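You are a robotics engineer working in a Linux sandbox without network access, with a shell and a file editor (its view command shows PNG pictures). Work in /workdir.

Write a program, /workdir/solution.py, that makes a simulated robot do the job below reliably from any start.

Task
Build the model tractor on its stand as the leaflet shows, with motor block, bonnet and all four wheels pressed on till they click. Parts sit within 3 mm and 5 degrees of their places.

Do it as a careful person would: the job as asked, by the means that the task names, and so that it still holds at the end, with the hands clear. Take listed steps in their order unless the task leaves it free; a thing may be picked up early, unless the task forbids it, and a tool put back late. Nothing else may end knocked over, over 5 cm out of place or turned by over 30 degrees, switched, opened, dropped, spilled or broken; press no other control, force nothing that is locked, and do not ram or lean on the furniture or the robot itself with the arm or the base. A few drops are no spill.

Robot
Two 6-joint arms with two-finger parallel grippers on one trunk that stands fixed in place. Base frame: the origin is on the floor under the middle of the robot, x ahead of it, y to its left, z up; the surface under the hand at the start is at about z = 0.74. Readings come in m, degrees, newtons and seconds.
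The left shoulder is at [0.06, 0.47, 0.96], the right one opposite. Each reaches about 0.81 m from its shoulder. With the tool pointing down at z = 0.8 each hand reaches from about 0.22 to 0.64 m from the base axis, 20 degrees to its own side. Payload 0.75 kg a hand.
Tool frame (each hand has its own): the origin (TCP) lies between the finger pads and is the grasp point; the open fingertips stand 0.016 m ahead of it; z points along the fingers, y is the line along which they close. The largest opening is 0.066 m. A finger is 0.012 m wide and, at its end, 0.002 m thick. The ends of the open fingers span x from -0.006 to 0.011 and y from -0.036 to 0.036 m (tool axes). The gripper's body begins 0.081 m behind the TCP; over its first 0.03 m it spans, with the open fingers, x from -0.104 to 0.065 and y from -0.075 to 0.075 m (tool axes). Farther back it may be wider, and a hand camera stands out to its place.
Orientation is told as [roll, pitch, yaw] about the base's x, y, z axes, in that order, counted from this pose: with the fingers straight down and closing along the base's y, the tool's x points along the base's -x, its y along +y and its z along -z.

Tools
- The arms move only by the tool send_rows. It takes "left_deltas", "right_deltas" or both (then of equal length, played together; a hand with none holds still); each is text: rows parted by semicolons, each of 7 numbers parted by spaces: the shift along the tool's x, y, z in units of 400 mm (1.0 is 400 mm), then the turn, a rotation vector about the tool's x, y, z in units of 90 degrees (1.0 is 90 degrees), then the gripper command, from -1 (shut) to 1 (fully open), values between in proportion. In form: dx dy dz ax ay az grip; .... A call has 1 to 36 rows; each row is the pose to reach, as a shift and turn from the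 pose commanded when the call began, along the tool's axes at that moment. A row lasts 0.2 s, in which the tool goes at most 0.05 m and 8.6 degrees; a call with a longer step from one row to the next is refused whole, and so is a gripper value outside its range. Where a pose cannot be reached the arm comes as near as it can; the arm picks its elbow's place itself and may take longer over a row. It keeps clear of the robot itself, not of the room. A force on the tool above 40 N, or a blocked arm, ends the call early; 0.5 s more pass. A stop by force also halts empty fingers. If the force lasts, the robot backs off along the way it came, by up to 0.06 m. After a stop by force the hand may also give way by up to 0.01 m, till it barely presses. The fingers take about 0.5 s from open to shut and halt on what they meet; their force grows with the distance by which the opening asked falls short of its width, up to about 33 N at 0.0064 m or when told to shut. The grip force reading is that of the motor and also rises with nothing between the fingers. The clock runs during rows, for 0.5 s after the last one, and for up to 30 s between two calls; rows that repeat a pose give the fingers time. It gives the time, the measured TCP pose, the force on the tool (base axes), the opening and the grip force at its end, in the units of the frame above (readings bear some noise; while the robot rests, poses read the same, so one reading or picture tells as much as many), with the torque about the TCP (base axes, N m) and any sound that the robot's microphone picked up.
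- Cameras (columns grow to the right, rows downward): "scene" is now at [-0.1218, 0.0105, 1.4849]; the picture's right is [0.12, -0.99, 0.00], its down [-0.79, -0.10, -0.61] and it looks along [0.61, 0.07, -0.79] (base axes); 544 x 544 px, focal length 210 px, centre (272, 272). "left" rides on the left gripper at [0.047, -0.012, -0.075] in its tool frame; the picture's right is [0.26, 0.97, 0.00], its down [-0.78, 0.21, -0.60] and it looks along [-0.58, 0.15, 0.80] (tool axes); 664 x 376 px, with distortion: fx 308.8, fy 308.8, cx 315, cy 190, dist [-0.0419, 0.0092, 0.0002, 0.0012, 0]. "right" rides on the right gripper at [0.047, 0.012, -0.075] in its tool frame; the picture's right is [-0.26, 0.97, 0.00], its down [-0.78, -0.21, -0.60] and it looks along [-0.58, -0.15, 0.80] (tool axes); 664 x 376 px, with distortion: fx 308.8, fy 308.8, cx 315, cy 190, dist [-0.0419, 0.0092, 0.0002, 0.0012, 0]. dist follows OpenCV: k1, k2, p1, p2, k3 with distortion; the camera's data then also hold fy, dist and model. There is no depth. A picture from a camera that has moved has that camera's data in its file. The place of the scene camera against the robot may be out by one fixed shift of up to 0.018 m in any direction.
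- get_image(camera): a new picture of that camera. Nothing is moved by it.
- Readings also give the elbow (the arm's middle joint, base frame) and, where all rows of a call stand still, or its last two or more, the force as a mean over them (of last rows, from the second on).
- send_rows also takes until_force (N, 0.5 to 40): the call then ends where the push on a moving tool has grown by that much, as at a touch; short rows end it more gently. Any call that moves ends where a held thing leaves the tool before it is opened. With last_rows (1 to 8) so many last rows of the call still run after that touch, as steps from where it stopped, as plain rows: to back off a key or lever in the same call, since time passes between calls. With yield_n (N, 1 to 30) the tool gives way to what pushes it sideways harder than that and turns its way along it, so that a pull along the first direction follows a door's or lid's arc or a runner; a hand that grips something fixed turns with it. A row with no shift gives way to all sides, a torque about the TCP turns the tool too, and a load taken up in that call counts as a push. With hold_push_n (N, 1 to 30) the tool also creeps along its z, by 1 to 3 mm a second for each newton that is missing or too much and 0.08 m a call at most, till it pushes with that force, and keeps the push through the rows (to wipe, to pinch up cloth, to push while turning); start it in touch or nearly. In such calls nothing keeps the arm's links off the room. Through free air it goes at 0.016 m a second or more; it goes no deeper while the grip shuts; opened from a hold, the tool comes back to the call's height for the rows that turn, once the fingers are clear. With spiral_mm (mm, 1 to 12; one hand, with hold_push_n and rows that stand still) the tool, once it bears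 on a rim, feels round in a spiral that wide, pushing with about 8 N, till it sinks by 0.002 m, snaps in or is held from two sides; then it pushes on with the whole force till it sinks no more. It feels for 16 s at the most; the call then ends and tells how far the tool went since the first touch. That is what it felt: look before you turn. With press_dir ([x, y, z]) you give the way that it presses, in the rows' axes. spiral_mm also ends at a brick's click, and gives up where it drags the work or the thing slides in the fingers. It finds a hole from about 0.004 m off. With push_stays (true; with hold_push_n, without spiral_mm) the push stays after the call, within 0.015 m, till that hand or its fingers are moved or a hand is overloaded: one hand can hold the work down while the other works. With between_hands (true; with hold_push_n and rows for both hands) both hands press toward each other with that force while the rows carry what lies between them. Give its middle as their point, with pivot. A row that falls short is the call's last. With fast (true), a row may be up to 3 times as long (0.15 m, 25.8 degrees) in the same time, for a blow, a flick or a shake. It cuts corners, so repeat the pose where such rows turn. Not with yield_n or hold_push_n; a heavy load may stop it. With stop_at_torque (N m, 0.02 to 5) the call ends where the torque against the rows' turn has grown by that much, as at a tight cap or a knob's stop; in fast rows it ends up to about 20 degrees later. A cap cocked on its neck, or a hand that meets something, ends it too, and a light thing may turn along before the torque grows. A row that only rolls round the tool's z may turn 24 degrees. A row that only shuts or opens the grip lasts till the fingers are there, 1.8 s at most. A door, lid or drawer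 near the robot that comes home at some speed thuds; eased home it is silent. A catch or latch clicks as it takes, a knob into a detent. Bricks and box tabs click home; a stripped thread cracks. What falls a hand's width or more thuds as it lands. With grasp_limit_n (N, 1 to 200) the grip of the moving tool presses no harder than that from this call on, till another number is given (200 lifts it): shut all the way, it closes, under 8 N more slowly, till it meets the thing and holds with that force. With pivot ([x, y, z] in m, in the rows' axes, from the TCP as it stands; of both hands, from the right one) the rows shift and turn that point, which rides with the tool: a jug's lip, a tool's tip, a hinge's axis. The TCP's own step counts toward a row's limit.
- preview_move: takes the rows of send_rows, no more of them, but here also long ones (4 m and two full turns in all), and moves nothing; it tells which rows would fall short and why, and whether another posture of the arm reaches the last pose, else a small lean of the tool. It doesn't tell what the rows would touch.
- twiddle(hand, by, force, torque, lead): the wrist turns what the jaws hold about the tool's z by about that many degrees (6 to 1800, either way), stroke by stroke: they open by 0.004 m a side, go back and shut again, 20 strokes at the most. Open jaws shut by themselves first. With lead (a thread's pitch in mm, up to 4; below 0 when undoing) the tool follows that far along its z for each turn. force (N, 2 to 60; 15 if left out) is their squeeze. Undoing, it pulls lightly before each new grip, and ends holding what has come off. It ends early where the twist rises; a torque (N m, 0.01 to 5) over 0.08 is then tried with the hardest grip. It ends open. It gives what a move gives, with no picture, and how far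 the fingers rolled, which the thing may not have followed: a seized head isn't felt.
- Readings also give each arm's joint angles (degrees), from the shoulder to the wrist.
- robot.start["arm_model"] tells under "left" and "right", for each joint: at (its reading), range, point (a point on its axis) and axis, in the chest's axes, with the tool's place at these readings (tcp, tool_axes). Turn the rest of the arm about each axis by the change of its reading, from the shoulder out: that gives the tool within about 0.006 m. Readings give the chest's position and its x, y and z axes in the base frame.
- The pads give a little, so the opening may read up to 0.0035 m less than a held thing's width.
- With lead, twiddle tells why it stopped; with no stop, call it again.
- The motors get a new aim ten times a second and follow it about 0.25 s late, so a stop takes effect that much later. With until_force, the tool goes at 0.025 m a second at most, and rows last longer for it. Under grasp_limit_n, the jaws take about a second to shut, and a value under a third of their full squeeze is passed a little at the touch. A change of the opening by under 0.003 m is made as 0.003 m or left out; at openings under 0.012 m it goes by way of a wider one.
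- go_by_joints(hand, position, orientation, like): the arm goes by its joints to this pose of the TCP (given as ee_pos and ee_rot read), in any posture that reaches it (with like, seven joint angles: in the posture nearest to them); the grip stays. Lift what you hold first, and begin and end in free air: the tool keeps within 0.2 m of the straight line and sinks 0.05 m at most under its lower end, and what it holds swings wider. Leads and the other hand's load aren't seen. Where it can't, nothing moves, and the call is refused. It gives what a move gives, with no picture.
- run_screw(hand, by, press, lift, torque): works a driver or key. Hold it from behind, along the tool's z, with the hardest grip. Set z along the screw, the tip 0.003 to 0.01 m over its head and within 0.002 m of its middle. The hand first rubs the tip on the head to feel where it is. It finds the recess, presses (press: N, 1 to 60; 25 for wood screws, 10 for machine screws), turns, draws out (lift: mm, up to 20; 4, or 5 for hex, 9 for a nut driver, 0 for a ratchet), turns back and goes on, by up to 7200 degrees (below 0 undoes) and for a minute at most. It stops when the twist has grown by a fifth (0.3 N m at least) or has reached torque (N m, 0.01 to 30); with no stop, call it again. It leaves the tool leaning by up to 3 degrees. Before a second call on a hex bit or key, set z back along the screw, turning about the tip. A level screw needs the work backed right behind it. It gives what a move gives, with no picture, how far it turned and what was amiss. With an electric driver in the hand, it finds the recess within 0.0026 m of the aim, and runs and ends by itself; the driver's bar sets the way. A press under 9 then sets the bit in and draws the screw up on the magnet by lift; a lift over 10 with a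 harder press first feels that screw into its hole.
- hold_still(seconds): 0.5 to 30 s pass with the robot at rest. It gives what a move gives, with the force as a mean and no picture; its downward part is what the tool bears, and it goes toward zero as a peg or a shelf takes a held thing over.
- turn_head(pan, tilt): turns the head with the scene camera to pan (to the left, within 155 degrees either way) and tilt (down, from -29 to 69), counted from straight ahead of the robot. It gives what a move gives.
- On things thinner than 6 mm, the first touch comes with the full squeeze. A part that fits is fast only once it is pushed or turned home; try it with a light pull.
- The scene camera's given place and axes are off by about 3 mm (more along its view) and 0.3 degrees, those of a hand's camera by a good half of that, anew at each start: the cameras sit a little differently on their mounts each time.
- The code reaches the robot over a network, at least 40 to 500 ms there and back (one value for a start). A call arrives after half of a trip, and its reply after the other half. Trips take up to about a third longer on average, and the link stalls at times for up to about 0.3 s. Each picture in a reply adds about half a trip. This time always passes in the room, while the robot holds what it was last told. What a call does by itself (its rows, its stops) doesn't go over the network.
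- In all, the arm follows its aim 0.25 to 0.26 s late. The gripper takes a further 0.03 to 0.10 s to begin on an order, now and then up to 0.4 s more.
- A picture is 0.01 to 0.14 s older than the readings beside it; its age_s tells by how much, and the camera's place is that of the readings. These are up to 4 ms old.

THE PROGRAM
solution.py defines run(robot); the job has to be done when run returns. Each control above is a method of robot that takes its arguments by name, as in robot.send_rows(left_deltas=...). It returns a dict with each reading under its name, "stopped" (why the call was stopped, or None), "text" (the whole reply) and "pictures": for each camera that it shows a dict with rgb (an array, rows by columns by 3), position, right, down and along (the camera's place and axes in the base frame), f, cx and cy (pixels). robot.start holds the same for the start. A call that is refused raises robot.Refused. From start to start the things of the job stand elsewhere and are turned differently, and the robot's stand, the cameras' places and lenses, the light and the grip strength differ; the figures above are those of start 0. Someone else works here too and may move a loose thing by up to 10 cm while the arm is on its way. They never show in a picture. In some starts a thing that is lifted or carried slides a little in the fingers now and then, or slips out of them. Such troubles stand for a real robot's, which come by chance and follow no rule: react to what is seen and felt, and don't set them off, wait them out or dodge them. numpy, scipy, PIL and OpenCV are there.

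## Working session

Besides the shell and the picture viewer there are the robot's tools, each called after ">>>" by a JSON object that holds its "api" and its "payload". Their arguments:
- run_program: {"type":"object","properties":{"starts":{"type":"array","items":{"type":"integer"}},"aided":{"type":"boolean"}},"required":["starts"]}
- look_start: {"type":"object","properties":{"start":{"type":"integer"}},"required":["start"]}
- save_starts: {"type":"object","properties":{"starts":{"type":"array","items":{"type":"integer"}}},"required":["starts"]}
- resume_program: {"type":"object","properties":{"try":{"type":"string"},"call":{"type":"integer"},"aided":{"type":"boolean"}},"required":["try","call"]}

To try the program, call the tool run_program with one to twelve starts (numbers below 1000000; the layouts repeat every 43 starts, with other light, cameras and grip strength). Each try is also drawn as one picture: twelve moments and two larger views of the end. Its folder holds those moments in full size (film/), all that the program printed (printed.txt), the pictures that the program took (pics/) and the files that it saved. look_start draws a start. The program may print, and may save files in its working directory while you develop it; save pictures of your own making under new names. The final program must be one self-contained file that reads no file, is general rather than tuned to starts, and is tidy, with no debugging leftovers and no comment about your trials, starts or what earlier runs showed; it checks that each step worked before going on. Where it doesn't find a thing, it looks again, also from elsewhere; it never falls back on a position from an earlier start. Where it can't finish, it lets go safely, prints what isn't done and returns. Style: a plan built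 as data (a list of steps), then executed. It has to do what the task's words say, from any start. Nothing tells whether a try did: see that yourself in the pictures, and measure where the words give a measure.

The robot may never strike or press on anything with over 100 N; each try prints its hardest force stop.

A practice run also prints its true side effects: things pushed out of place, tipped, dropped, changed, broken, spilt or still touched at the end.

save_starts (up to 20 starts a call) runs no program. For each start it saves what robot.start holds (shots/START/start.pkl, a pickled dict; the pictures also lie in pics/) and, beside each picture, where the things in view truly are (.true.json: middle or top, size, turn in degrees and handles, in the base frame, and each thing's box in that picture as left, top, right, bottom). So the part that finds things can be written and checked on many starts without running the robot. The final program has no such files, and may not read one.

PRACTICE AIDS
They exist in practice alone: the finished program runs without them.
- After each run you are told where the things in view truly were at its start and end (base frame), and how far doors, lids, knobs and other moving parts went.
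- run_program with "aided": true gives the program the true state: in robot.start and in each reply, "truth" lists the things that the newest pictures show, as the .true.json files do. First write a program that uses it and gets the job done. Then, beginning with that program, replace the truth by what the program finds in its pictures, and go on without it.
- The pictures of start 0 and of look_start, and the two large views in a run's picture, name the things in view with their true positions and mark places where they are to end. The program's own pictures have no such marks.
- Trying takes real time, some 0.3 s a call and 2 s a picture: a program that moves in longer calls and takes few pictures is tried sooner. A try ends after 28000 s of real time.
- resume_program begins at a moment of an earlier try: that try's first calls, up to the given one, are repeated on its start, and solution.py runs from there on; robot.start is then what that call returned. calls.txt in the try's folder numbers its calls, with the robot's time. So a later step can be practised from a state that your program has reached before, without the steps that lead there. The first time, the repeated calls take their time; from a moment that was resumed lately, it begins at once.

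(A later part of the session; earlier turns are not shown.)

>>> {"api": "run_program", "payload": {"starts": [0,3,4,5,9,12,19,26,28,33,36,38], "aided": true}}

```text
start 0: the program ran to its end; ended at 1081 s after 431 calls; force stops 4, the hardest at 40 N; side effects: none; picture: runs/015_start0/film.png
truly, at the start (base frame, m): tractor chassis on its stand middle [0.418, -0.015, 0.784], turned -90.0 degrees; radiator grille middle [0.477, 0.219, 0.764], turned 105.0 degrees; dash and fuel tank middle [0.319, 0.201, 0.771], turned -85.0 degrees; steering wheel middle [0.459, -0.159, 0.757], turned 114.0 degrees; exhaust stack middle [0.578, -0.138, 0.764], turned 51.0 degrees; air cleaner middle [0.449, -0.25, 0.76], turned -3.0 degrees; brown tractor seat middle [0.339, 0.382, 0.761], turned 171.0 degrees; roll bar middle [0.306, -0.187, 0.789], turned -91.0 degrees; front ballast middle [0.347, 0.085, 0.749], turned -165.0 degrees; mudguard middle [0.537, 0.156, 0.766], turned 69.0 degrees; mudguard middle [0.386, -0.199, 0.766], turned 19.0 degrees; grey motor block middle [0.513, 0.276, 0.763], turned -107.0 degrees; teal bonnet middle [0.519, -0.307, 0.76], turned 37.0 degrees; rear tractor wheel middle [0.416, 0.329, 0.791], turned 7.0 degrees; front tractor wheel middle [0.312, 0.321, 0.773], turned 5.0 degrees; rear tractor wheel middle [0.413, -0.368, 0.791], turned 3.0 degrees
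truly, at the end (base frame, m): tractor chassis on its stand middle [0.365, -0.095, 0.784], turned -88.0 degrees; radiator grille middle [0.301, -0.098, 0.821], turned -88.0 degrees; dash and fuel tank middle [0.385, -0.095, 0.842], turned -88.0 degrees; steering wheel middle [0.422, -0.388, 0.758], turned 102.0 degrees; exhaust stack middle [0.578, -0.138, 0.764], turned 51.0 degrees; air cleaner middle [0.385, -0.455, 0.76], turned -26.0 degrees; brown tractor seat middle [0.339, 0.382, 0.761], turned 172.0 degrees; roll bar middle [0.278, -0.344, 0.789], turned -115.0 degrees; front ballast middle [0.347, 0.085, 0.749], turned -165.0 degrees; mudguard middle [0.537, 0.156, 0.766], turned 69.0 degrees; mudguard middle [0.348, -0.383, 0.766], turned -3.0 degrees; grey motor block middle [0.342, -0.096, 0.825], turned -88.0 degrees; teal bonnet middle [0.333, -0.096, 0.847], turned -88.0 degrees; rear tractor wheel middle [0.416, 0.329, 0.791], turned 6.0 degrees; front tractor wheel middle [0.312, 0.321, 0.773], turned 5.0 degrees; rear tractor wheel middle [0.434, -0.214, 0.751], turned 99.0 degrees
truly, parts that move: right front tractor axle turns from 0 (shut) to 360 (open) degrees: -0 at the start, -0 to -0 on the way, -0 at the end; right rear tractor axle turns from 0 (shut) to 360 (open) degrees: 0 at the start, -13.5 to 0 on the way, -1.8 at the end; left rear tractor axle turns from 0 (shut) to 360 (open) degrees: -29.7 at the start, -29.7 to -29.7 on the way, -29.7 at the end
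END ['fit the left rear wheel', 'fit the right rear wheel']

start 3: the program ran to its end; ended at 1887 s after 756 calls; force stops 4, the hardest at 43 N; side effects: none; picture: runs/015_start3/film.png
truly, at the start (base frame, m): tractor chassis on its stand middle [0.543, 0.013, 0.784], turned 84.0 degrees; radiator grille middle [0.397, 0.112, 0.764], turned 67.0 degrees; dash and fuel tank middle [0.557, 0.236, 0.771], turned 61.0 degrees; steering wheel middle [0.532, -0.171, 0.757], turned 53.0 degrees; exhaust stack middle [0.637, -0.121, 0.764], turned -110.0 degrees; air cleaner middle [0.507, -0.23, 0.76], turned -115.0 degrees; brown tractor seat middle [0.436, 0.271, 0.766], turned -34.0 degrees; roll bar middle [0.403, -0.182, 0.789], turned -90.0 degrees; front ballast middle [0.346, 0.162, 0.758], turned -5.0 degrees; mudguard middle [0.366, 0.275, 0.766], turned -91.0 degrees; mudguard middle [0.356, -0.276, 0.766], turned 12.0 degrees; grey motor block middle [0.607, 0.313, 0.763], turned 135.0 degrees; teal bonnet middle [0.601, -0.25, 0.76], turned 73.0 degrees; rear tractor wheel middle [0.503, 0.329, 0.791], turned 6.0 degrees; front tractor wheel middle [0.398, 0.322, 0.773], turned 4.0 degrees; rear tractor wheel middle [0.513, -0.361, 0.791], turned 3.0 degrees
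truly, at the end (base frame, m): tractor chassis on its stand middle [0.351, -0.075, 0.783], turned 80.0 degrees; radiator grille middle [0.414, -0.086, 0.821], turned 80.0 degrees; dash and fuel tank middle [0.331, -0.071, 0.84], turned 80.0 degrees; steering wheel middle [0.528, -0.182, 0.757], turned 55.0 degrees; exhaust stack middle [0.637, -0.121, 0.764], turned -110.0 degrees; air cleaner middle [0.505, -0.242, 0.76], turned -113.0 degrees; brown tractor seat middle [0.436, 0.271, 0.766], turned -34.0 degrees; roll bar middle [0.444, -0.197, 0.753], turned -88.0 degrees; front ballast middle [0.346, 0.162, 0.758], turned -5.0 degrees; mudguard middle [0.366, 0.275, 0.766], turned -91.0 degrees; mudguard middle [0.356, -0.293, 0.766], turned 14.0 degrees; grey motor block middle [0.373, -0.079, 0.824], turned 80.0 degrees; teal bonnet middle [0.382, -0.081, 0.847], turned 80.0 degrees; rear tractor wheel middle [0.301, -0.017, 0.804], turned -18.0 degrees; front tractor wheel middle [0.398, 0.322, 0.773], turned 3.0 degrees; rear tractor wheel middle [0.517, -0.373, 0.792], turned -177.0 degrees
END ['fit the right rear wheel', 'fit the left front wheel']

start 4: the program ran to its end; ended at 1484 s after 567 calls; force stops 1, the hardest at 40 N; side effects: none; picture: runs/015_start4/film.png
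truly, at the start (base frame, m): tractor chassis on its stand middle [0.502, 0.037, 0.784], turned -113.0 degrees; radiator grille middle [0.524, 0.185, 0.764], turned 114.0 degrees; dash and fuel tank middle [0.464, 0.341, 0.771], turned -169.0 degrees; steering wheel middle [0.503, -0.132, 0.757], turned -90.0 degrees; exhaust stack middle [0.678, -0.178, 0.764], turned -114.0 degrees; air cleaner middle [0.55, -0.142, 0.76], turned -15.0 degrees; brown tractor seat middle [0.348, 0.274, 0.766], turned -11.0 degrees; roll bar middle [0.403, -0.132, 0.789], turned -90.0 degrees; front ballast middle [0.474, 0.176, 0.758], turned -16.0 degrees; mudguard middle [0.548, 0.265, 0.766], turned 108.0 degrees; mudguard middle [0.372, -0.239, 0.766], turned 163.0 degrees; grey motor block middle [0.602, 0.325, 0.763], turned 99.0 degrees; teal bonnet middle [0.623, -0.247, 0.76], turned -172.0 degrees; rear tractor wheel middle [0.508, 0.381, 0.791], turned -1.0 degrees; front tractor wheel middle [0.402, 0.381, 0.773], turned -1.0 degrees; rear tractor wheel middle [0.513, -0.311, 0.791], turned 5.0 degrees
truly, at the end (base frame, m): tractor chassis on its stand middle [0.387, 0.05, 0.784], turned -107.0 degrees; radiator grille middle [0.326, 0.069, 0.821], turned -107.0 degrees; dash and fuel tank middle [0.406, 0.044, 0.842], turned -107.0 degrees; steering wheel middle [0.503, -0.132, 0.757], turned -90.0 degrees; exhaust stack middle [0.678, -0.178, 0.764], turned -114.0 degrees; air cleaner middle [0.55, -0.142, 0.76], turned -15.0 degrees; brown tractor seat middle [0.348, 0.274, 0.766], turned -11.0 degrees; roll bar middle [0.403, -0.132, 0.789], turned -90.0 degrees; front ballast middle [0.474, 0.176, 0.758], turned -16.0 degrees; mudguard middle [0.548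, 0.265, 0.766], turned 108.0 degrees; mudguard middle [0.372, -0.239, 0.766], turned 163.0 degrees; grey motor block middle [0.365, 0.057, 0.825], turned -107.0 degrees; teal bonnet middle [0.623, -0.247, 0.76], turned -172.0 degrees; rear tractor wheel middle [0.508, 0.38, 0.791], turned -1.0 degrees; front tractor wheel middle [0.403, 0.381, 0.773], turned -2.0 degrees; rear tractor wheel middle [0.509, -0.354, 0.759], turned 102.0 degrees
END ['fit the bonnet', 'fit the left rear wheel']

start 5: the program ran to its end; ended at 887 s after 323 calls; force stops 0; side effects: none; picture: runs/015_start5/film.png
truly, at the start (base frame, m): tractor chassis on its stand middle [0.468, -0.015, 0.784], turned -90.0 degrees; radiator grille middle [0.538, 0.103, 0.748], turned -175.0 degrees; dash and fuel tank middle [0.256, 0.268, 0.755], turned 166.0 degrees; steering wheel middle [0.453, -0.182, 0.757], turned -90.0 degrees; exhaust stack middle [0.62, -0.219, 0.764], turned -41.0 degrees; air cleaner middle [0.498, -0.195, 0.76], turned 130.0 degrees; brown tractor seat middle [0.482, 0.142, 0.766], turned -72.0 degrees; roll bar middle [0.353, -0.182, 0.789], turned -90.0 degrees; front ballast middle [0.473, 0.264, 0.758], turned -71.0 degrees; mudguard middle [0.397, 0.284, 0.766], turned -89.0 degrees; mudguard middle [0.529, -0.142, 0.755], turned -90.0 degrees; grey motor block middle [0.587, 0.243, 0.763], turned -79.0 degrees; teal bonnet middle [0.594, -0.298, 0.76], turned -147.0 degrees; rear tractor wheel middle [0.461, 0.339, 0.791], turned 5.0 degrees; front tractor wheel middle [0.357, 0.334, 0.773], turned 3.0 degrees; rear tractor wheel middle [0.463, -0.361, 0.791], turned 5.0 degrees
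truly, at the end (base frame, m): tractor chassis on its stand middle [0.358, -0.002, 0.784], turned -87.0 degrees; radiator grille middle [0.538, 0.103, 0.748], turned -175.0 degrees; dash and fuel tank middle [0.378, -0.001, 0.842], turned -87.0 degrees; steering wheel middle [0.453, -0.182, 0.757], turned -90.0 degrees; exhaust stack middle [0.62, -0.219, 0.764], turned -41.0 degrees; air cleaner middle [0.498, -0.195, 0.76], turned 130.0 degrees; brown tractor seat middle [0.482, 0.142, 0.766], turned -72.0 degrees; roll bar middle [0.353, -0.182, 0.789], turned -90.0 degrees; front ballast middle [0.473, 0.264, 0.758], turned -71.0 degrees; mudguard middle [0.397, 0.284, 0.766], turned -89.0 degrees; mudguard middle [0.529, -0.142, 0.755], turned -90.0 degrees; grey motor block middle [0.335, -0.003, 0.825], turned -87.0 degrees; teal bonnet middle [0.325, -0.004, 0.847], turned -87.0 degrees; rear tractor wheel middle [0.462, 0.339, 0.791], turned 5.0 degrees; front tractor wheel middle [0.357, 0.334, 0.773], turned 3.0 degrees; rear tractor wheel middle [0.463, -0.407, 0.759], turned 93.0 degrees
truly, parts that move: left front tractor axle turns from 0 (shut) to 360 (open) degrees: -0 at the start, -0 to -0 on the way, 0 at the end; right front tractor axle turns from 0 (shut) to 360 (open) degrees: -0 at the start, -0 to -0 on the way, -0 at the end; right rear tractor axle turns from 0 (shut) to 360 (open) degrees: 0 at the start, -5.6 to 0 on the way, -5.6 at the end; left rear tractor axle turns from 0 (shut) to 360 (open) degrees: 0 at the start, -21 to 0 on the way, -21 at the end
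END ['fit the grille', 'fit the left rear wheel']

start 9: the program ran to its end; ended at 842 s after 328 calls; force stops 1, the hardest at 40 N; side effects: tractor left rear wheel is still touched; picture: runs/015_start9/film.png
truly, at the start (base frame, m): tractor chassis on its stand middle [0.466, -0.004, 0.784], turned -98.0 degrees; radiator grille middle [0.437, 0.226, 0.764], turned -156.0 degrees; dash and fuel tank middle [0.448, 0.137, 0.771], turned 125.0 degrees; steering wheel middle [0.688, -0.182, 0.748], turned 162.0 degrees; exhaust stack middle [0.641, -0.197, 0.773], turned 66.0 degrees; air cleaner middle [0.518, -0.242, 0.76], turned -73.0 degrees; brown tractor seat middle [0.545, 0.136, 0.766], turned -7.0 degrees; roll bar middle [0.403, -0.182, 0.789], turned -90.0 degrees; front ballast middle [0.404, 0.279, 0.758], turned -82.0 degrees; mudguard middle [0.356, 0.241, 0.766], turned 19.0 degrees; mudguard middle [0.364, -0.287, 0.766], turned -149.0 degrees; grey motor block middle [0.677, 0.212, 0.754], turned 179.0 degrees; teal bonnet middle [0.621, -0.28, 0.76], turned -40.0 degrees; rear tractor wheel middle [0.515, 0.331, 0.791], turned 7.0 degrees; front tractor wheel middle [0.41, 0.322, 0.773], turned 5.0 degrees; rear tractor wheel middle [0.513, -0.361, 0.791], turned 4.0 degrees
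truly, at the end (base frame, m): tractor chassis on its stand middle [0.379, 0.028, 0.783], turned -88.0 degrees; dash and fuel tank middle [0.399, 0.028, 0.841], turned -88.0 degrees; steering wheel middle [0.688, -0.182, 0.748], turned 162.0 degrees; exhaust stack middle [0.641, -0.197, 0.773], turned 66.0 degrees; air cleaner middle [0.518, -0.242, 0.76], turned -73.0 degrees; brown tractor seat middle [0.545, 0.136, 0.766], turned -7.0 degrees; roll bar middle [0.403, -0.182, 0.789], turned -90.0 degrees; front ballast middle [0.404, 0.279, 0.758], turned -82.0 degrees; mudguard middle [0.356, 0.241, 0.766], turned 19.0 degrees; mudguard middle [0.364, -0.287, 0.766], turned -149.0 degrees; grey motor block middle [0.355, 0.027, 0.824], turned -88.0 degrees; teal bonnet middle [0.346, 0.026, 0.846], turned -87.0 degrees; rear tractor wheel middle [0.435, -0.054, 0.808], turned -180.0 degrees; front tractor wheel middle [0.41, 0.322, 0.773], turned 5.0 degrees; rear tractor wheel middle [0.511, -0.405, 0.759], turned 98.0 degrees; front tractor wheel middle [0.408, -0.357, 0.773], turned 3.0 degrees
END ['fit the left rear wheel', 'fit the right rear wheel']

start 12: the program ran to its end; ended at 2480 s after 989 calls; force stops 1, the hardest at 40 N; side effects: none; picture: runs/015_start12/film.png
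truly, at the start (base frame, m): tractor chassis on its stand middle [0.417, 0.032, 0.784], turned 84.0 degrees; radiator grille middle [0.309, 0.207, 0.764], turned -38.0 degrees; dash and fuel tank middle [0.434, 0.159, 0.771], turned 64.0 degrees; steering wheel middle [0.478, -0.155, 0.757], turned -52.0 degrees; exhaust stack middle [0.55, -0.114, 0.773], turned 80.0 degrees; air cleaner middle [0.526, -0.167, 0.76], turned -92.0 degrees; brown tractor seat middle [0.416, 0.231, 0.766], turned -144.0 degrees; roll bar middle [0.354, -0.137, 0.789], turned -92.0 degrees; front ballast middle [0.371, 0.252, 0.758], turned 92.0 degrees; mudguard middle [0.305, 0.261, 0.766], turned 86.0 degrees; mudguard middle [0.312, -0.227, 0.766], turned -172.0 degrees; grey motor block middle [0.605, 0.303, 0.757], turned 0.0 degrees; teal bonnet middle [0.603, -0.242, 0.759], turned -45.0 degrees; rear tractor wheel middle [0.456, 0.377, 0.791], turned -1.0 degrees; front tractor wheel middle [0.351, 0.373, 0.773], turned 0.0 degrees; rear tractor wheel middle [0.457, -0.32, 0.791], turned 2.0 degrees
truly, at the end (base frame, m): tractor chassis on its stand middle [0.352, 0.046, 0.784], turned 88.0 degrees; radiator grille middle [0.416, 0.045, 0.821], turned 89.0 degrees; dash and fuel tank middle [0.331, 0.047, 0.842], turned 90.0 degrees; steering wheel middle [0.479, -0.154, 0.757], turned -52.0 degrees; exhaust stack middle [0.551, -0.113, 0.773], turned 80.0 degrees; air cleaner middle [0.526, -0.166, 0.76], turned -92.0 degrees; brown tractor seat middle [0.291, 0.048, 0.837], turned 91.0 degrees; roll bar middle [0.354, -0.137, 0.789], turned -92.0 degrees; front ballast middle [0.439, 0.044, 0.805], turned 89.0 degrees; mudguard middle [0.292, 0.081, 0.837], turned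 89.0 degrees; mudguard middle [0.39, 0.324, 0.766], turned -131.0 degrees; grey motor block middle [0.375, 0.046, 0.825], turned 88.0 degrees; teal bonnet middle [0.384, 0.045, 0.847], turned 88.0 degrees; rear tractor wheel middle [0.462, 0.424, 0.759], turned 89.0 degrees; front tractor wheel middle [0.411, 0.088, 0.788], turned -2.0 degrees; rear tractor wheel middle [0.291, -0.001, 0.806], turned -2.0 degrees
END ['fit the left rear wheel', 'fit the right mudguard']

start 19: the program ran to its end; ended at 808 s after 324 calls; force stops 0; side effects: none; picture: runs/015_start19/film.png
truly, at the start (base frame, m): tractor chassis on its stand middle [0.418, 0.035, 0.784], turned -90.0 degrees; radiator grille middle [0.384, 0.209, 0.764], turned -176.0 degrees; dash and fuel tank middle [0.473, 0.262, 0.771], turned 51.0 degrees; steering wheel middle [0.412, -0.113, 0.757], turned 93.0 degrees; exhaust stack middle [0.584, -0.088, 0.764], turned -175.0 degrees; air cleaner middle [0.4, -0.171, 0.76], turned 77.0 degrees; brown tractor seat middle [0.36, 0.257, 0.766], turned 45.0 degrees; roll bar middle [0.303, -0.132, 0.789], turned -90.0 degrees; front ballast middle [0.444, 0.16, 0.758], turned 126.0 degrees; mudguard middle [0.288, 0.287, 0.766], turned -97.0 degrees; mudguard middle [0.339, -0.242, 0.766], turned 118.0 degrees; grey motor block middle [0.51, 0.342, 0.763], turned -19.0 degrees; teal bonnet middle [0.542, -0.265, 0.76], turned 10.0 degrees; rear tractor wheel middle [0.435, 0.366, 0.791], turned -3.0 degrees; front tractor wheel middle [0.33, 0.372, 0.773], turned -4.0 degrees; rear tractor wheel middle [0.413, -0.311, 0.791], turned 6.0 degrees
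truly, at the end (base frame, m): tractor chassis on its stand middle [0.357, -0.001, 0.784], turned -86.0 degrees; radiator grille middle [0.293, -0.006, 0.821], turned -86.0 degrees; dash and fuel tank middle [0.377, 0.001, 0.842], turned -86.0 degrees; steering wheel middle [0.411, -0.111, 0.758], turned 107.0 degrees; exhaust stack middle [0.584, -0.088, 0.764], turned -175.0 degrees; air cleaner middle [0.4, -0.171, 0.76], turned 77.0 degrees; brown tractor seat middle [0.361, 0.257, 0.766], turned 45.0 degrees; roll bar middle [0.303, -0.132, 0.789], turned -90.0 degrees; front ballast middle [0.444, 0.16, 0.758], turned 126.0 degrees; mudguard middle [0.288, 0.287, 0.766], turned -97.0 degrees; mudguard middle [0.339, -0.242, 0.766], turned 118.0 degrees; grey motor block middle [0.334, -0.002, 0.825], turned -86.0 degrees; teal bonnet middle [0.324, -0.003, 0.847], turned -86.0 degrees; rear tractor wheel middle [0.435, 0.366, 0.791], turned -5.0 degrees; front tractor wheel middle [0.33, 0.372, 0.773], turned -5.0 degrees; rear tractor wheel middle [0.408, -0.264, 0.763], turned -84.0 degrees
truly, parts that move: right rear tractor axle turns from 0 (shut) to 360 (open) degrees: 0 at the start, 0 to 0 on the way, 0 at the end; right front tractor axle turns from 0 (shut) to 360 (open) degrees: -0 at the start, -0 to -0 on the way, -0 at the end
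END ['fit the left rear wheel', 'fit the right rear wheel']

start 26: the program ran to its end; ended at 1716 s after 643 calls; force stops 0; side effects: none; picture: runs/015_start26/film.png
truly, at the start (base frame, m): tractor chassis on its stand middle [0.387, -0.009, 0.784], turned 1.0 degrees; radiator grille middle [0.408, 0.273, 0.764], turned -128.0 degrees; dash and fuel tank middle [0.267, 0.19, 0.771], turned 78.0 degrees; steering wheel middle [0.454, -0.164, 0.757], turned -161.0 degrees; exhaust stack middle [0.569, -0.128, 0.764], turned 139.0 degrees; air cleaner middle [0.423, -0.304, 0.76], turned 84.0 degrees; brown tractor seat middle [0.392, 0.383, 0.762], turned 148.0 degrees; roll bar middle [0.303, -0.182, 0.789], turned -90.0 degrees; front ballast middle [0.411, 0.196, 0.758], turned 3.0 degrees; mudguard middle [0.337, 0.242, 0.766], turned 89.0 degrees; mudguard middle [0.343, -0.181, 0.766], turned -164.0 degrees; grey motor block middle [0.567, 0.216, 0.755], turned 6.0 degrees; teal bonnet middle [0.495, -0.296, 0.76], turned -176.0 degrees; rear tractor wheel middle [0.413, 0.331, 0.791], turned 3.0 degrees; front tractor wheel middle [0.308, 0.327, 0.773], turned 2.0 degrees; rear tractor wheel middle [0.413, -0.361, 0.791], turned 4.0 degrees
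truly, at the end (base frame, m): tractor chassis on its stand middle [0.403, 0.002, 0.784], turned -4.0 degrees; radiator grille middle [0.398, -0.061, 0.821], turned -4.0 degrees; dash and fuel tank middle [0.405, 0.023, 0.842], turned -4.0 degrees; steering wheel middle [0.454, -0.164, 0.757], turned -161.0 degrees; exhaust stack middle [0.569, -0.128, 0.764], turned 139.0 degrees; air cleaner middle [0.423, -0.304, 0.76], turned 84.0 degrees; brown tractor seat middle [0.393, 0.386, 0.762], turned 148.0 degrees; roll bar middle [0.303, -0.182, 0.789], turned -90.0 degrees; front ballast middle [0.412, 0.198, 0.758], turned 3.0 degrees; mudguard middle [0.338, 0.244, 0.766], turned 88.0 degrees; mudguard middle [0.343, -0.181, 0.766], turned -164.0 degrees; grey motor block middle [0.402, -0.021, 0.825], turned -4.0 degrees; teal bonnet middle [0.436, -0.23, 0.76], turned -128.0 degrees; rear tractor wheel middle [0.456, 0.058, 0.806], turned 85.0 degrees; front tractor wheel middle [0.309, 0.329, 0.773], turned 0.0 degrees; rear tractor wheel middle [0.417, -0.402, 0.76], turned 99.0 degrees
truly, parts that move: left rear tractor axle turns from 0 (shut) to 360 (open) degrees: 0 at the start, 0 to 180.1 on the way, 120.8 at the end; right rear tractor axle turns from 0 (shut) to 360 (open) degrees: 0 at the start, 0 to 7 on the way, 7 at the end; left front tractor axle turns from 0 (shut) to 360 (open) degrees: -0 at the start, -0 to -0 on the way, 0 at the end; right front tractor axle turns from 0 (shut) to 360 (open) degrees: -0 at the start, -0 to -0 on the way, 0 at the end
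END ['fit the bonnet', 'fit the right rear wheel']

start 28: the program ran to its end; ended at 1471 s after 592 calls; force stops 3, the hardest at 40 N; side effects: wash basket was pushed out of place; picture: runs/015_start28/film.png
truly, at the start (base frame, m): tractor chassis on its stand middle [0.418, 0.035, 0.784], turned -90.0 degrees; radiator grille middle [0.49, 0.187, 0.764], turned -61.0 degrees; dash and fuel tank middle [0.377, 0.217, 0.771], turned 153.0 degrees; steering wheel middle [0.405, -0.113, 0.757], turned -27.0 degrees; exhaust stack middle [0.537, -0.177, 0.773], turned 138.0 degrees; air cleaner middle [0.447, -0.276, 0.76], turned 71.0 degrees; brown tractor seat middle [0.399, 0.3, 0.766], turned -169.0 degrees; roll bar middle [0.304, -0.135, 0.789], turned -91.0 degrees; front ballast middle [0.416, 0.159, 0.758], turned 161.0 degrees; mudguard middle [0.291, 0.269, 0.766], turned -131.0 degrees; mudguard middle [0.333, -0.234, 0.766], turned 164.0 degrees; grey motor block middle [0.539, 0.295, 0.763], turned -12.0 degrees; teal bonnet middle [0.526, -0.225, 0.76], turned -93.0 degrees; rear tractor wheel middle [0.423, 0.362, 0.791], turned 5.0 degrees; front tractor wheel middle [0.319, 0.35, 0.773], turned 5.0 degrees; rear tractor wheel middle [0.413, -0.315, 0.791], turned 4.0 degrees
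truly, at the end (base frame, m): tractor chassis on its stand middle [0.366, 0.057, 0.784], turned -109.0 degrees; radiator grille middle [0.306, 0.077, 0.821], turned -109.0 degrees; dash and fuel tank middle [0.385, 0.05, 0.842], turned -109.0 degrees; steering wheel middle [0.403, -0.113, 0.758], turned -18.0 degrees; exhaust stack middle [0.537, -0.178, 0.773], turned 138.0 degrees; air cleaner middle [0.447, -0.276, 0.76], turned 71.0 degrees; brown tractor seat middle [0.361, 0.465, 0.766], turned -159.0 degrees; roll bar middle [0.304, -0.136, 0.789], turned -90.0 degrees; front ballast middle [0.394, 0.332, 0.758], turned -178.0 degrees; mudguard middle [0.259, 0.415, 0.766], turned -118.0 degrees; mudguard middle [0.333, -0.234, 0.766], turned 164.0 degrees; grey motor block middle [0.344, 0.064, 0.825], turned -109.0 degrees; teal bonnet middle [0.335, 0.067, 0.847], turned -108.0 degrees; rear tractor wheel middle [0.391, 0.288, 0.783], turned 18.0 degrees; front tractor wheel middle [0.272, 0.502, 0.773], turned 14.0 degrees; rear tractor wheel middle [0.407, -0.008, 0.806], turned 161.0 degrees
truly, parts that move: right rear tractor axle turns from 0 (shut) to 360 (open) degrees: 0 at the start, -4.3 to 0 on the way, -4.3 at the end; right front tractor axle turns from 0 (shut) to 360 (open) degrees: -0 at the start, -0 to -0 on the way, -0 at the end; left front tractor axle turns from 0 (shut) to 360 (open) degrees: 0 at the start, 0 to 0 on the way, 0 at the end
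END ['fit the right rear wheel', 'fit the left front wheel']

start 33: the program ran to its end; ended at 1270 s after 453 calls; force stops 0; side effects: none; picture: runs/015_start33/film.png
truly, at the start (base frame, m): tractor chassis on its stand middle [0.45, -0.071, 0.784], turned -75.0 degrees; radiator grille middle [0.38, 0.083, 0.764], turned -140.0 degrees; dash and fuel tank middle [0.31, 0.217, 0.755], turned 14.0 degrees; steering wheel middle [0.531, -0.218, 0.757], turned -139.0 degrees; exhaust stack middle [0.614, -0.174, 0.764], turned 161.0 degrees; air cleaner middle [0.567, -0.279, 0.76], turned 17.0 degrees; brown tractor seat middle [0.41, 0.36, 0.754], turned -26.0 degrees; roll bar middle [0.423, -0.24, 0.789], turned -90.0 degrees; front ballast middle [0.505, 0.231, 0.758], turned 23.0 degrees; mudguard middle [0.366, 0.159, 0.766], turned -23.0 degrees; mudguard middle [0.341, -0.24, 0.757], turned 0.0 degrees; grey motor block middle [0.648, 0.17, 0.763], turned -16.0 degrees; teal bonnet middle [0.652, -0.342, 0.76], turned -122.0 degrees; rear tractor wheel middle [0.513, 0.281, 0.791], turned 3.0 degrees; front tractor wheel middle [0.408, 0.277, 0.773], turned 2.0 degrees; front tractor wheel middle [0.427, -0.414, 0.773], turned 2.0 degrees
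truly, at the end (base frame, m): tractor chassis on its stand middle [0.379, -0.077, 0.784], turned -76.0 degrees; radiator grille middle [0.38, 0.083, 0.764], turned -140.0 degrees; dash and fuel tank middle [0.31, 0.217, 0.755], turned 14.0 degrees; steering wheel middle [0.531, -0.218, 0.757], turned -139.0 degrees; exhaust stack middle [0.614, -0.174, 0.764], turned 161.0 degrees; air cleaner middle [0.567, -0.279, 0.76], turned 17.0 degrees; brown tractor seat middle [0.41, 0.36, 0.754], turned -26.0 degrees; roll bar middle [0.423, -0.24, 0.789], turned -90.0 degrees; front ballast middle [0.505, 0.231, 0.758], turned 23.0 degrees; mudguard middle [0.366, 0.159, 0.766], turned -23.0 degrees; mudguard middle [0.341, -0.24, 0.757], turned 0.0 degrees; grey motor block middle [0.467, 0.128, 0.778], turned 131.0 degrees; teal bonnet middle [0.652, -0.342, 0.76], turned -122.0 degrees; rear tractor wheel middle [0.513, 0.281, 0.791], turned 2.0 degrees; front tractor wheel middle [0.408, 0.277, 0.773], turned 1.0 degrees; rear tractor wheel middle [0.532, -0.419, 0.791], turned 4.0 degrees
truly, parts that move: left front tractor axle turns from 0 (shut) to 360 (open) degrees: -0 at the start, -0 to -0 on the way, -0 at the end; right front tractor axle turns from 0 (shut) to 360 (open) degrees: -0 at the start, -0 to -0 on the way, -0 at the end; right rear tractor axle turns from 0 (shut) to 360 (open) degrees: 0 at the start, 0 to 0 on the way, 0 at the end
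END ['fit the motor block']

start 36: the program ran to its end; ended at 193 s after 85 calls; force stops 0; side effects: none; picture: runs/015_start36/film.png
truly, at the start (base frame, m): tractor chassis on its stand middle [0.479, 0.033, 0.784], turned -77.0 degrees; radiator grille middle [0.382, 0.219, 0.764], turned -171.0 degrees; dash and fuel tank middle [0.389, 0.401, 0.771], turned -69.0 degrees; steering wheel middle [0.504, -0.112, 0.757], turned 11.0 degrees; exhaust stack middle [0.604, -0.182, 0.773], turned 100.0 degrees; air cleaner middle [0.521, -0.199, 0.76], turned -117.0 degrees; brown tractor seat middle [0.534, 0.274, 0.766], turned -125.0 degrees; roll bar middle [0.4, -0.139, 0.789], turned -85.0 degrees; front ballast middle [0.467, 0.297, 0.758], turned 96.0 degrees; mudguard middle [0.382, 0.296, 0.766], turned -67.0 degrees; mudguard middle [0.358, -0.198, 0.766], turned -171.0 degrees; grey motor block middle [0.656, 0.289, 0.763], turned -51.0 degrees; teal bonnet middle [0.646, -0.273, 0.76], turned -161.0 degrees; rear tractor wheel middle [0.528, 0.371, 0.791], turned 10.0 degrees; front tractor wheel middle [0.423, 0.362, 0.773], turned 6.0 degrees; rear tractor wheel middle [0.524, -0.309, 0.791], turned 11.0 degrees
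truly, at the end (base frame, m): tractor chassis on its stand middle [0.479, 0.033, 0.784], turned -77.0 degrees; radiator grille middle [0.382, 0.219, 0.764], turned -171.0 degrees; dash and fuel tank middle [0.389, 0.401, 0.771], turned -69.0 degrees; steering wheel middle [0.504, -0.112, 0.757], turned 11.0 degrees; exhaust stack middle [0.604, -0.182, 0.773], turned 100.0 degrees; air cleaner middle [0.521, -0.199, 0.76], turned -117.0 degrees; brown tractor seat middle [0.534, 0.274, 0.766], turned -125.0 degrees; roll bar middle [0.4, -0.139, 0.789], turned -85.0 degrees; front ballast middle [0.467, 0.297, 0.758], turned 96.0 degrees; mudguard middle [0.382, 0.296, 0.766], turned -67.0 degrees; mudguard middle [0.358, -0.198, 0.766], turned -171.0 degrees; grey motor block middle [0.656, 0.289, 0.763], turned -51.0 degrees; teal bonnet middle [0.646, -0.273, 0.76], turned -161.0 degrees; rear tractor wheel middle [0.528, 0.371, 0.791], turned 10.0 degrees; front tractor wheel middle [0.423, 0.362, 0.773], turned 6.0 degrees; rear tractor wheel middle [0.524, -0.309, 0.791], turned 11.0 degrees
truly, parts that move: right front tractor axle turns from 0 (shut) to 360 (open) degrees: -0 at the start, -0 to -0 on the way, -0 at the end; left front tractor axle turns from 0 (shut) to 360 (open) degrees: -0 at the start, -0 to -0 on the way, -0 at the end; right rear tractor axle turns from 0 (shut) to 360 (open) degrees: 0 at the start, 0 to 0 on the way, 0 at the end
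END ['draw the stand within reach']

start 38: the program ran to its end; ended at 1349 s after 559 calls; force stops 3, the hardest at 43 N; side effects: wash basket was pushed out of place; tractor left rear wheel is still touched; picture: runs/015_start38/film.png
truly, at the start (base frame, m): tractor chassis on its stand middle [0.354, 0.051, 0.784], turned -92.0 degrees; radiator grille middle [0.266, 0.184, 0.764], turned 74.0 degrees; dash and fuel tank middle [0.404, 0.456, 0.751], turned 170.0 degrees; steering wheel middle [0.451, -0.151, 0.757], turned 53.0 degrees; exhaust stack middle [0.542, -0.08, 0.764], turned 117.0 degrees; air cleaner middle [0.393, -0.215, 0.76], turned -90.0 degrees; brown tractor seat middle [0.308, 0.266, 0.766], turned 129.0 degrees; roll bar middle [0.303, -0.132, 0.789], turned -90.0 degrees; front ballast middle [0.495, 0.187, 0.758], turned 141.0 degrees; mudguard middle [0.37, 0.286, 0.766], turned -168.0 degrees; mudguard middle [0.369, -0.127, 0.766], turned -83.0 degrees; grey motor block middle [0.548, 0.319, 0.763], turned -9.0 degrees; teal bonnet middle [0.517, -0.252, 0.76], turned 144.0 degrees; rear tractor wheel middle [0.435, 0.376, 0.791], turned -3.0 degrees; front tractor wheel middle [0.33, 0.381, 0.773], turned -4.0 degrees; rear tractor wheel middle [0.413, -0.311, 0.791], turned 4.0 degrees
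truly, at the end (base frame, m): tractor chassis on its stand middle [0.352, 0.193, 0.784], turned -121.0 degrees; radiator grille middle [0.298, 0.225, 0.821], turned -121.0 degrees; dash and fuel tank middle [0.288, 0.1, 0.751], turned 125.0 degrees; steering wheel middle [0.451, -0.151, 0.757], turned 54.0 degrees; exhaust stack middle [0.542, -0.08, 0.764], turned 117.0 degrees; air cleaner middle [0.393, -0.215, 0.76], turned -90.0 degrees; brown tractor seat middle [0.306, 0.453, 0.766], turned 140.0 degrees; roll bar middle [0.303, -0.132, 0.789], turned -90.0 degrees; front ballast middle [0.502, 0.408, 0.758], turned 151.0 degrees; mudguard middle [0.363, 0.484, 0.766], turned -157.0 degrees; mudguard middle [0.369, -0.127, 0.766], turned -83.0 degrees; grey motor block middle [0.333, 0.204, 0.825], turned -121.0 degrees; teal bonnet middle [0.324, 0.209, 0.847], turned -121.0 degrees; rear tractor wheel middle [0.429, 0.204, 0.806], turned 150.0 degrees; rear tractor wheel middle [0.416, -0.353, 0.76], turned 85.0 degrees; front tractor wheel middle [0.308, -0.307, 0.773], turned 2.0 degrees
END ['fit the left rear wheel', 'fit the right rear wheel']
```

```bash
cd /workdir; ls; wc -l src/*.py; ls tries 2>/dev/null | tail -20; cat dev/lg.sh; cat /tmp/p1.py
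```

```text
dev
pics
runs
shots
solution.py
src
src_v1
src_v2
src_v3
src_v4
start0
v
   110 src/a_geom.py
   169 src/b_solids.py
    27 src/c0_colours.py
   146 src/c1_models.py
   251 src/d_vision.py
   368 src/e_arms.py
   166 src/f_kit.py
    81 src/g_space.py
   190 src/h_search.py
   114 src/h_ways.py
   291 src/i_skills.py
   119 src/j_handle.py
   338 src/k_build.py
    49 src/l_plan.py
  2419 total
#!/bin/bash
# lg.sh RUN a b [grep -v pattern]: log lines for calls a..b
awk -v a=$2 -v b=$3 '{n=substr($2,2)+0; if ($2 ~ /^#/ && n>=a && n<=b) print}' /workdir/runs/$1/dev.txt | grep -vE "${4:- saw |creep|grip|CHECKP}" | sed -E 's/^ *[0-9]+ //; s/  +/ /g; s/\[ /[/g; s/ \]/]/g; s/([0-9])\.([] ])/\1\2/g; s/ cpu[0-9.]+//' | cut -c1-${5:-210}
import re
def sub(f,a,b,n=1):
    s=open('src/'+f).read(); assert s.count(a)>=1,(f,a); assert n!=1 or s.count(a)==1,(f,a,s.count(a)); open('src/'+f,'w').write(s.replace(a,b))
def between(f,a,b,new):
    s=open('src/'+f).read(); i=s.index(a); j=s.index(b,i) if b else len(s); open('src/'+f,'w').write(s[:i]+new+s[j:])
```

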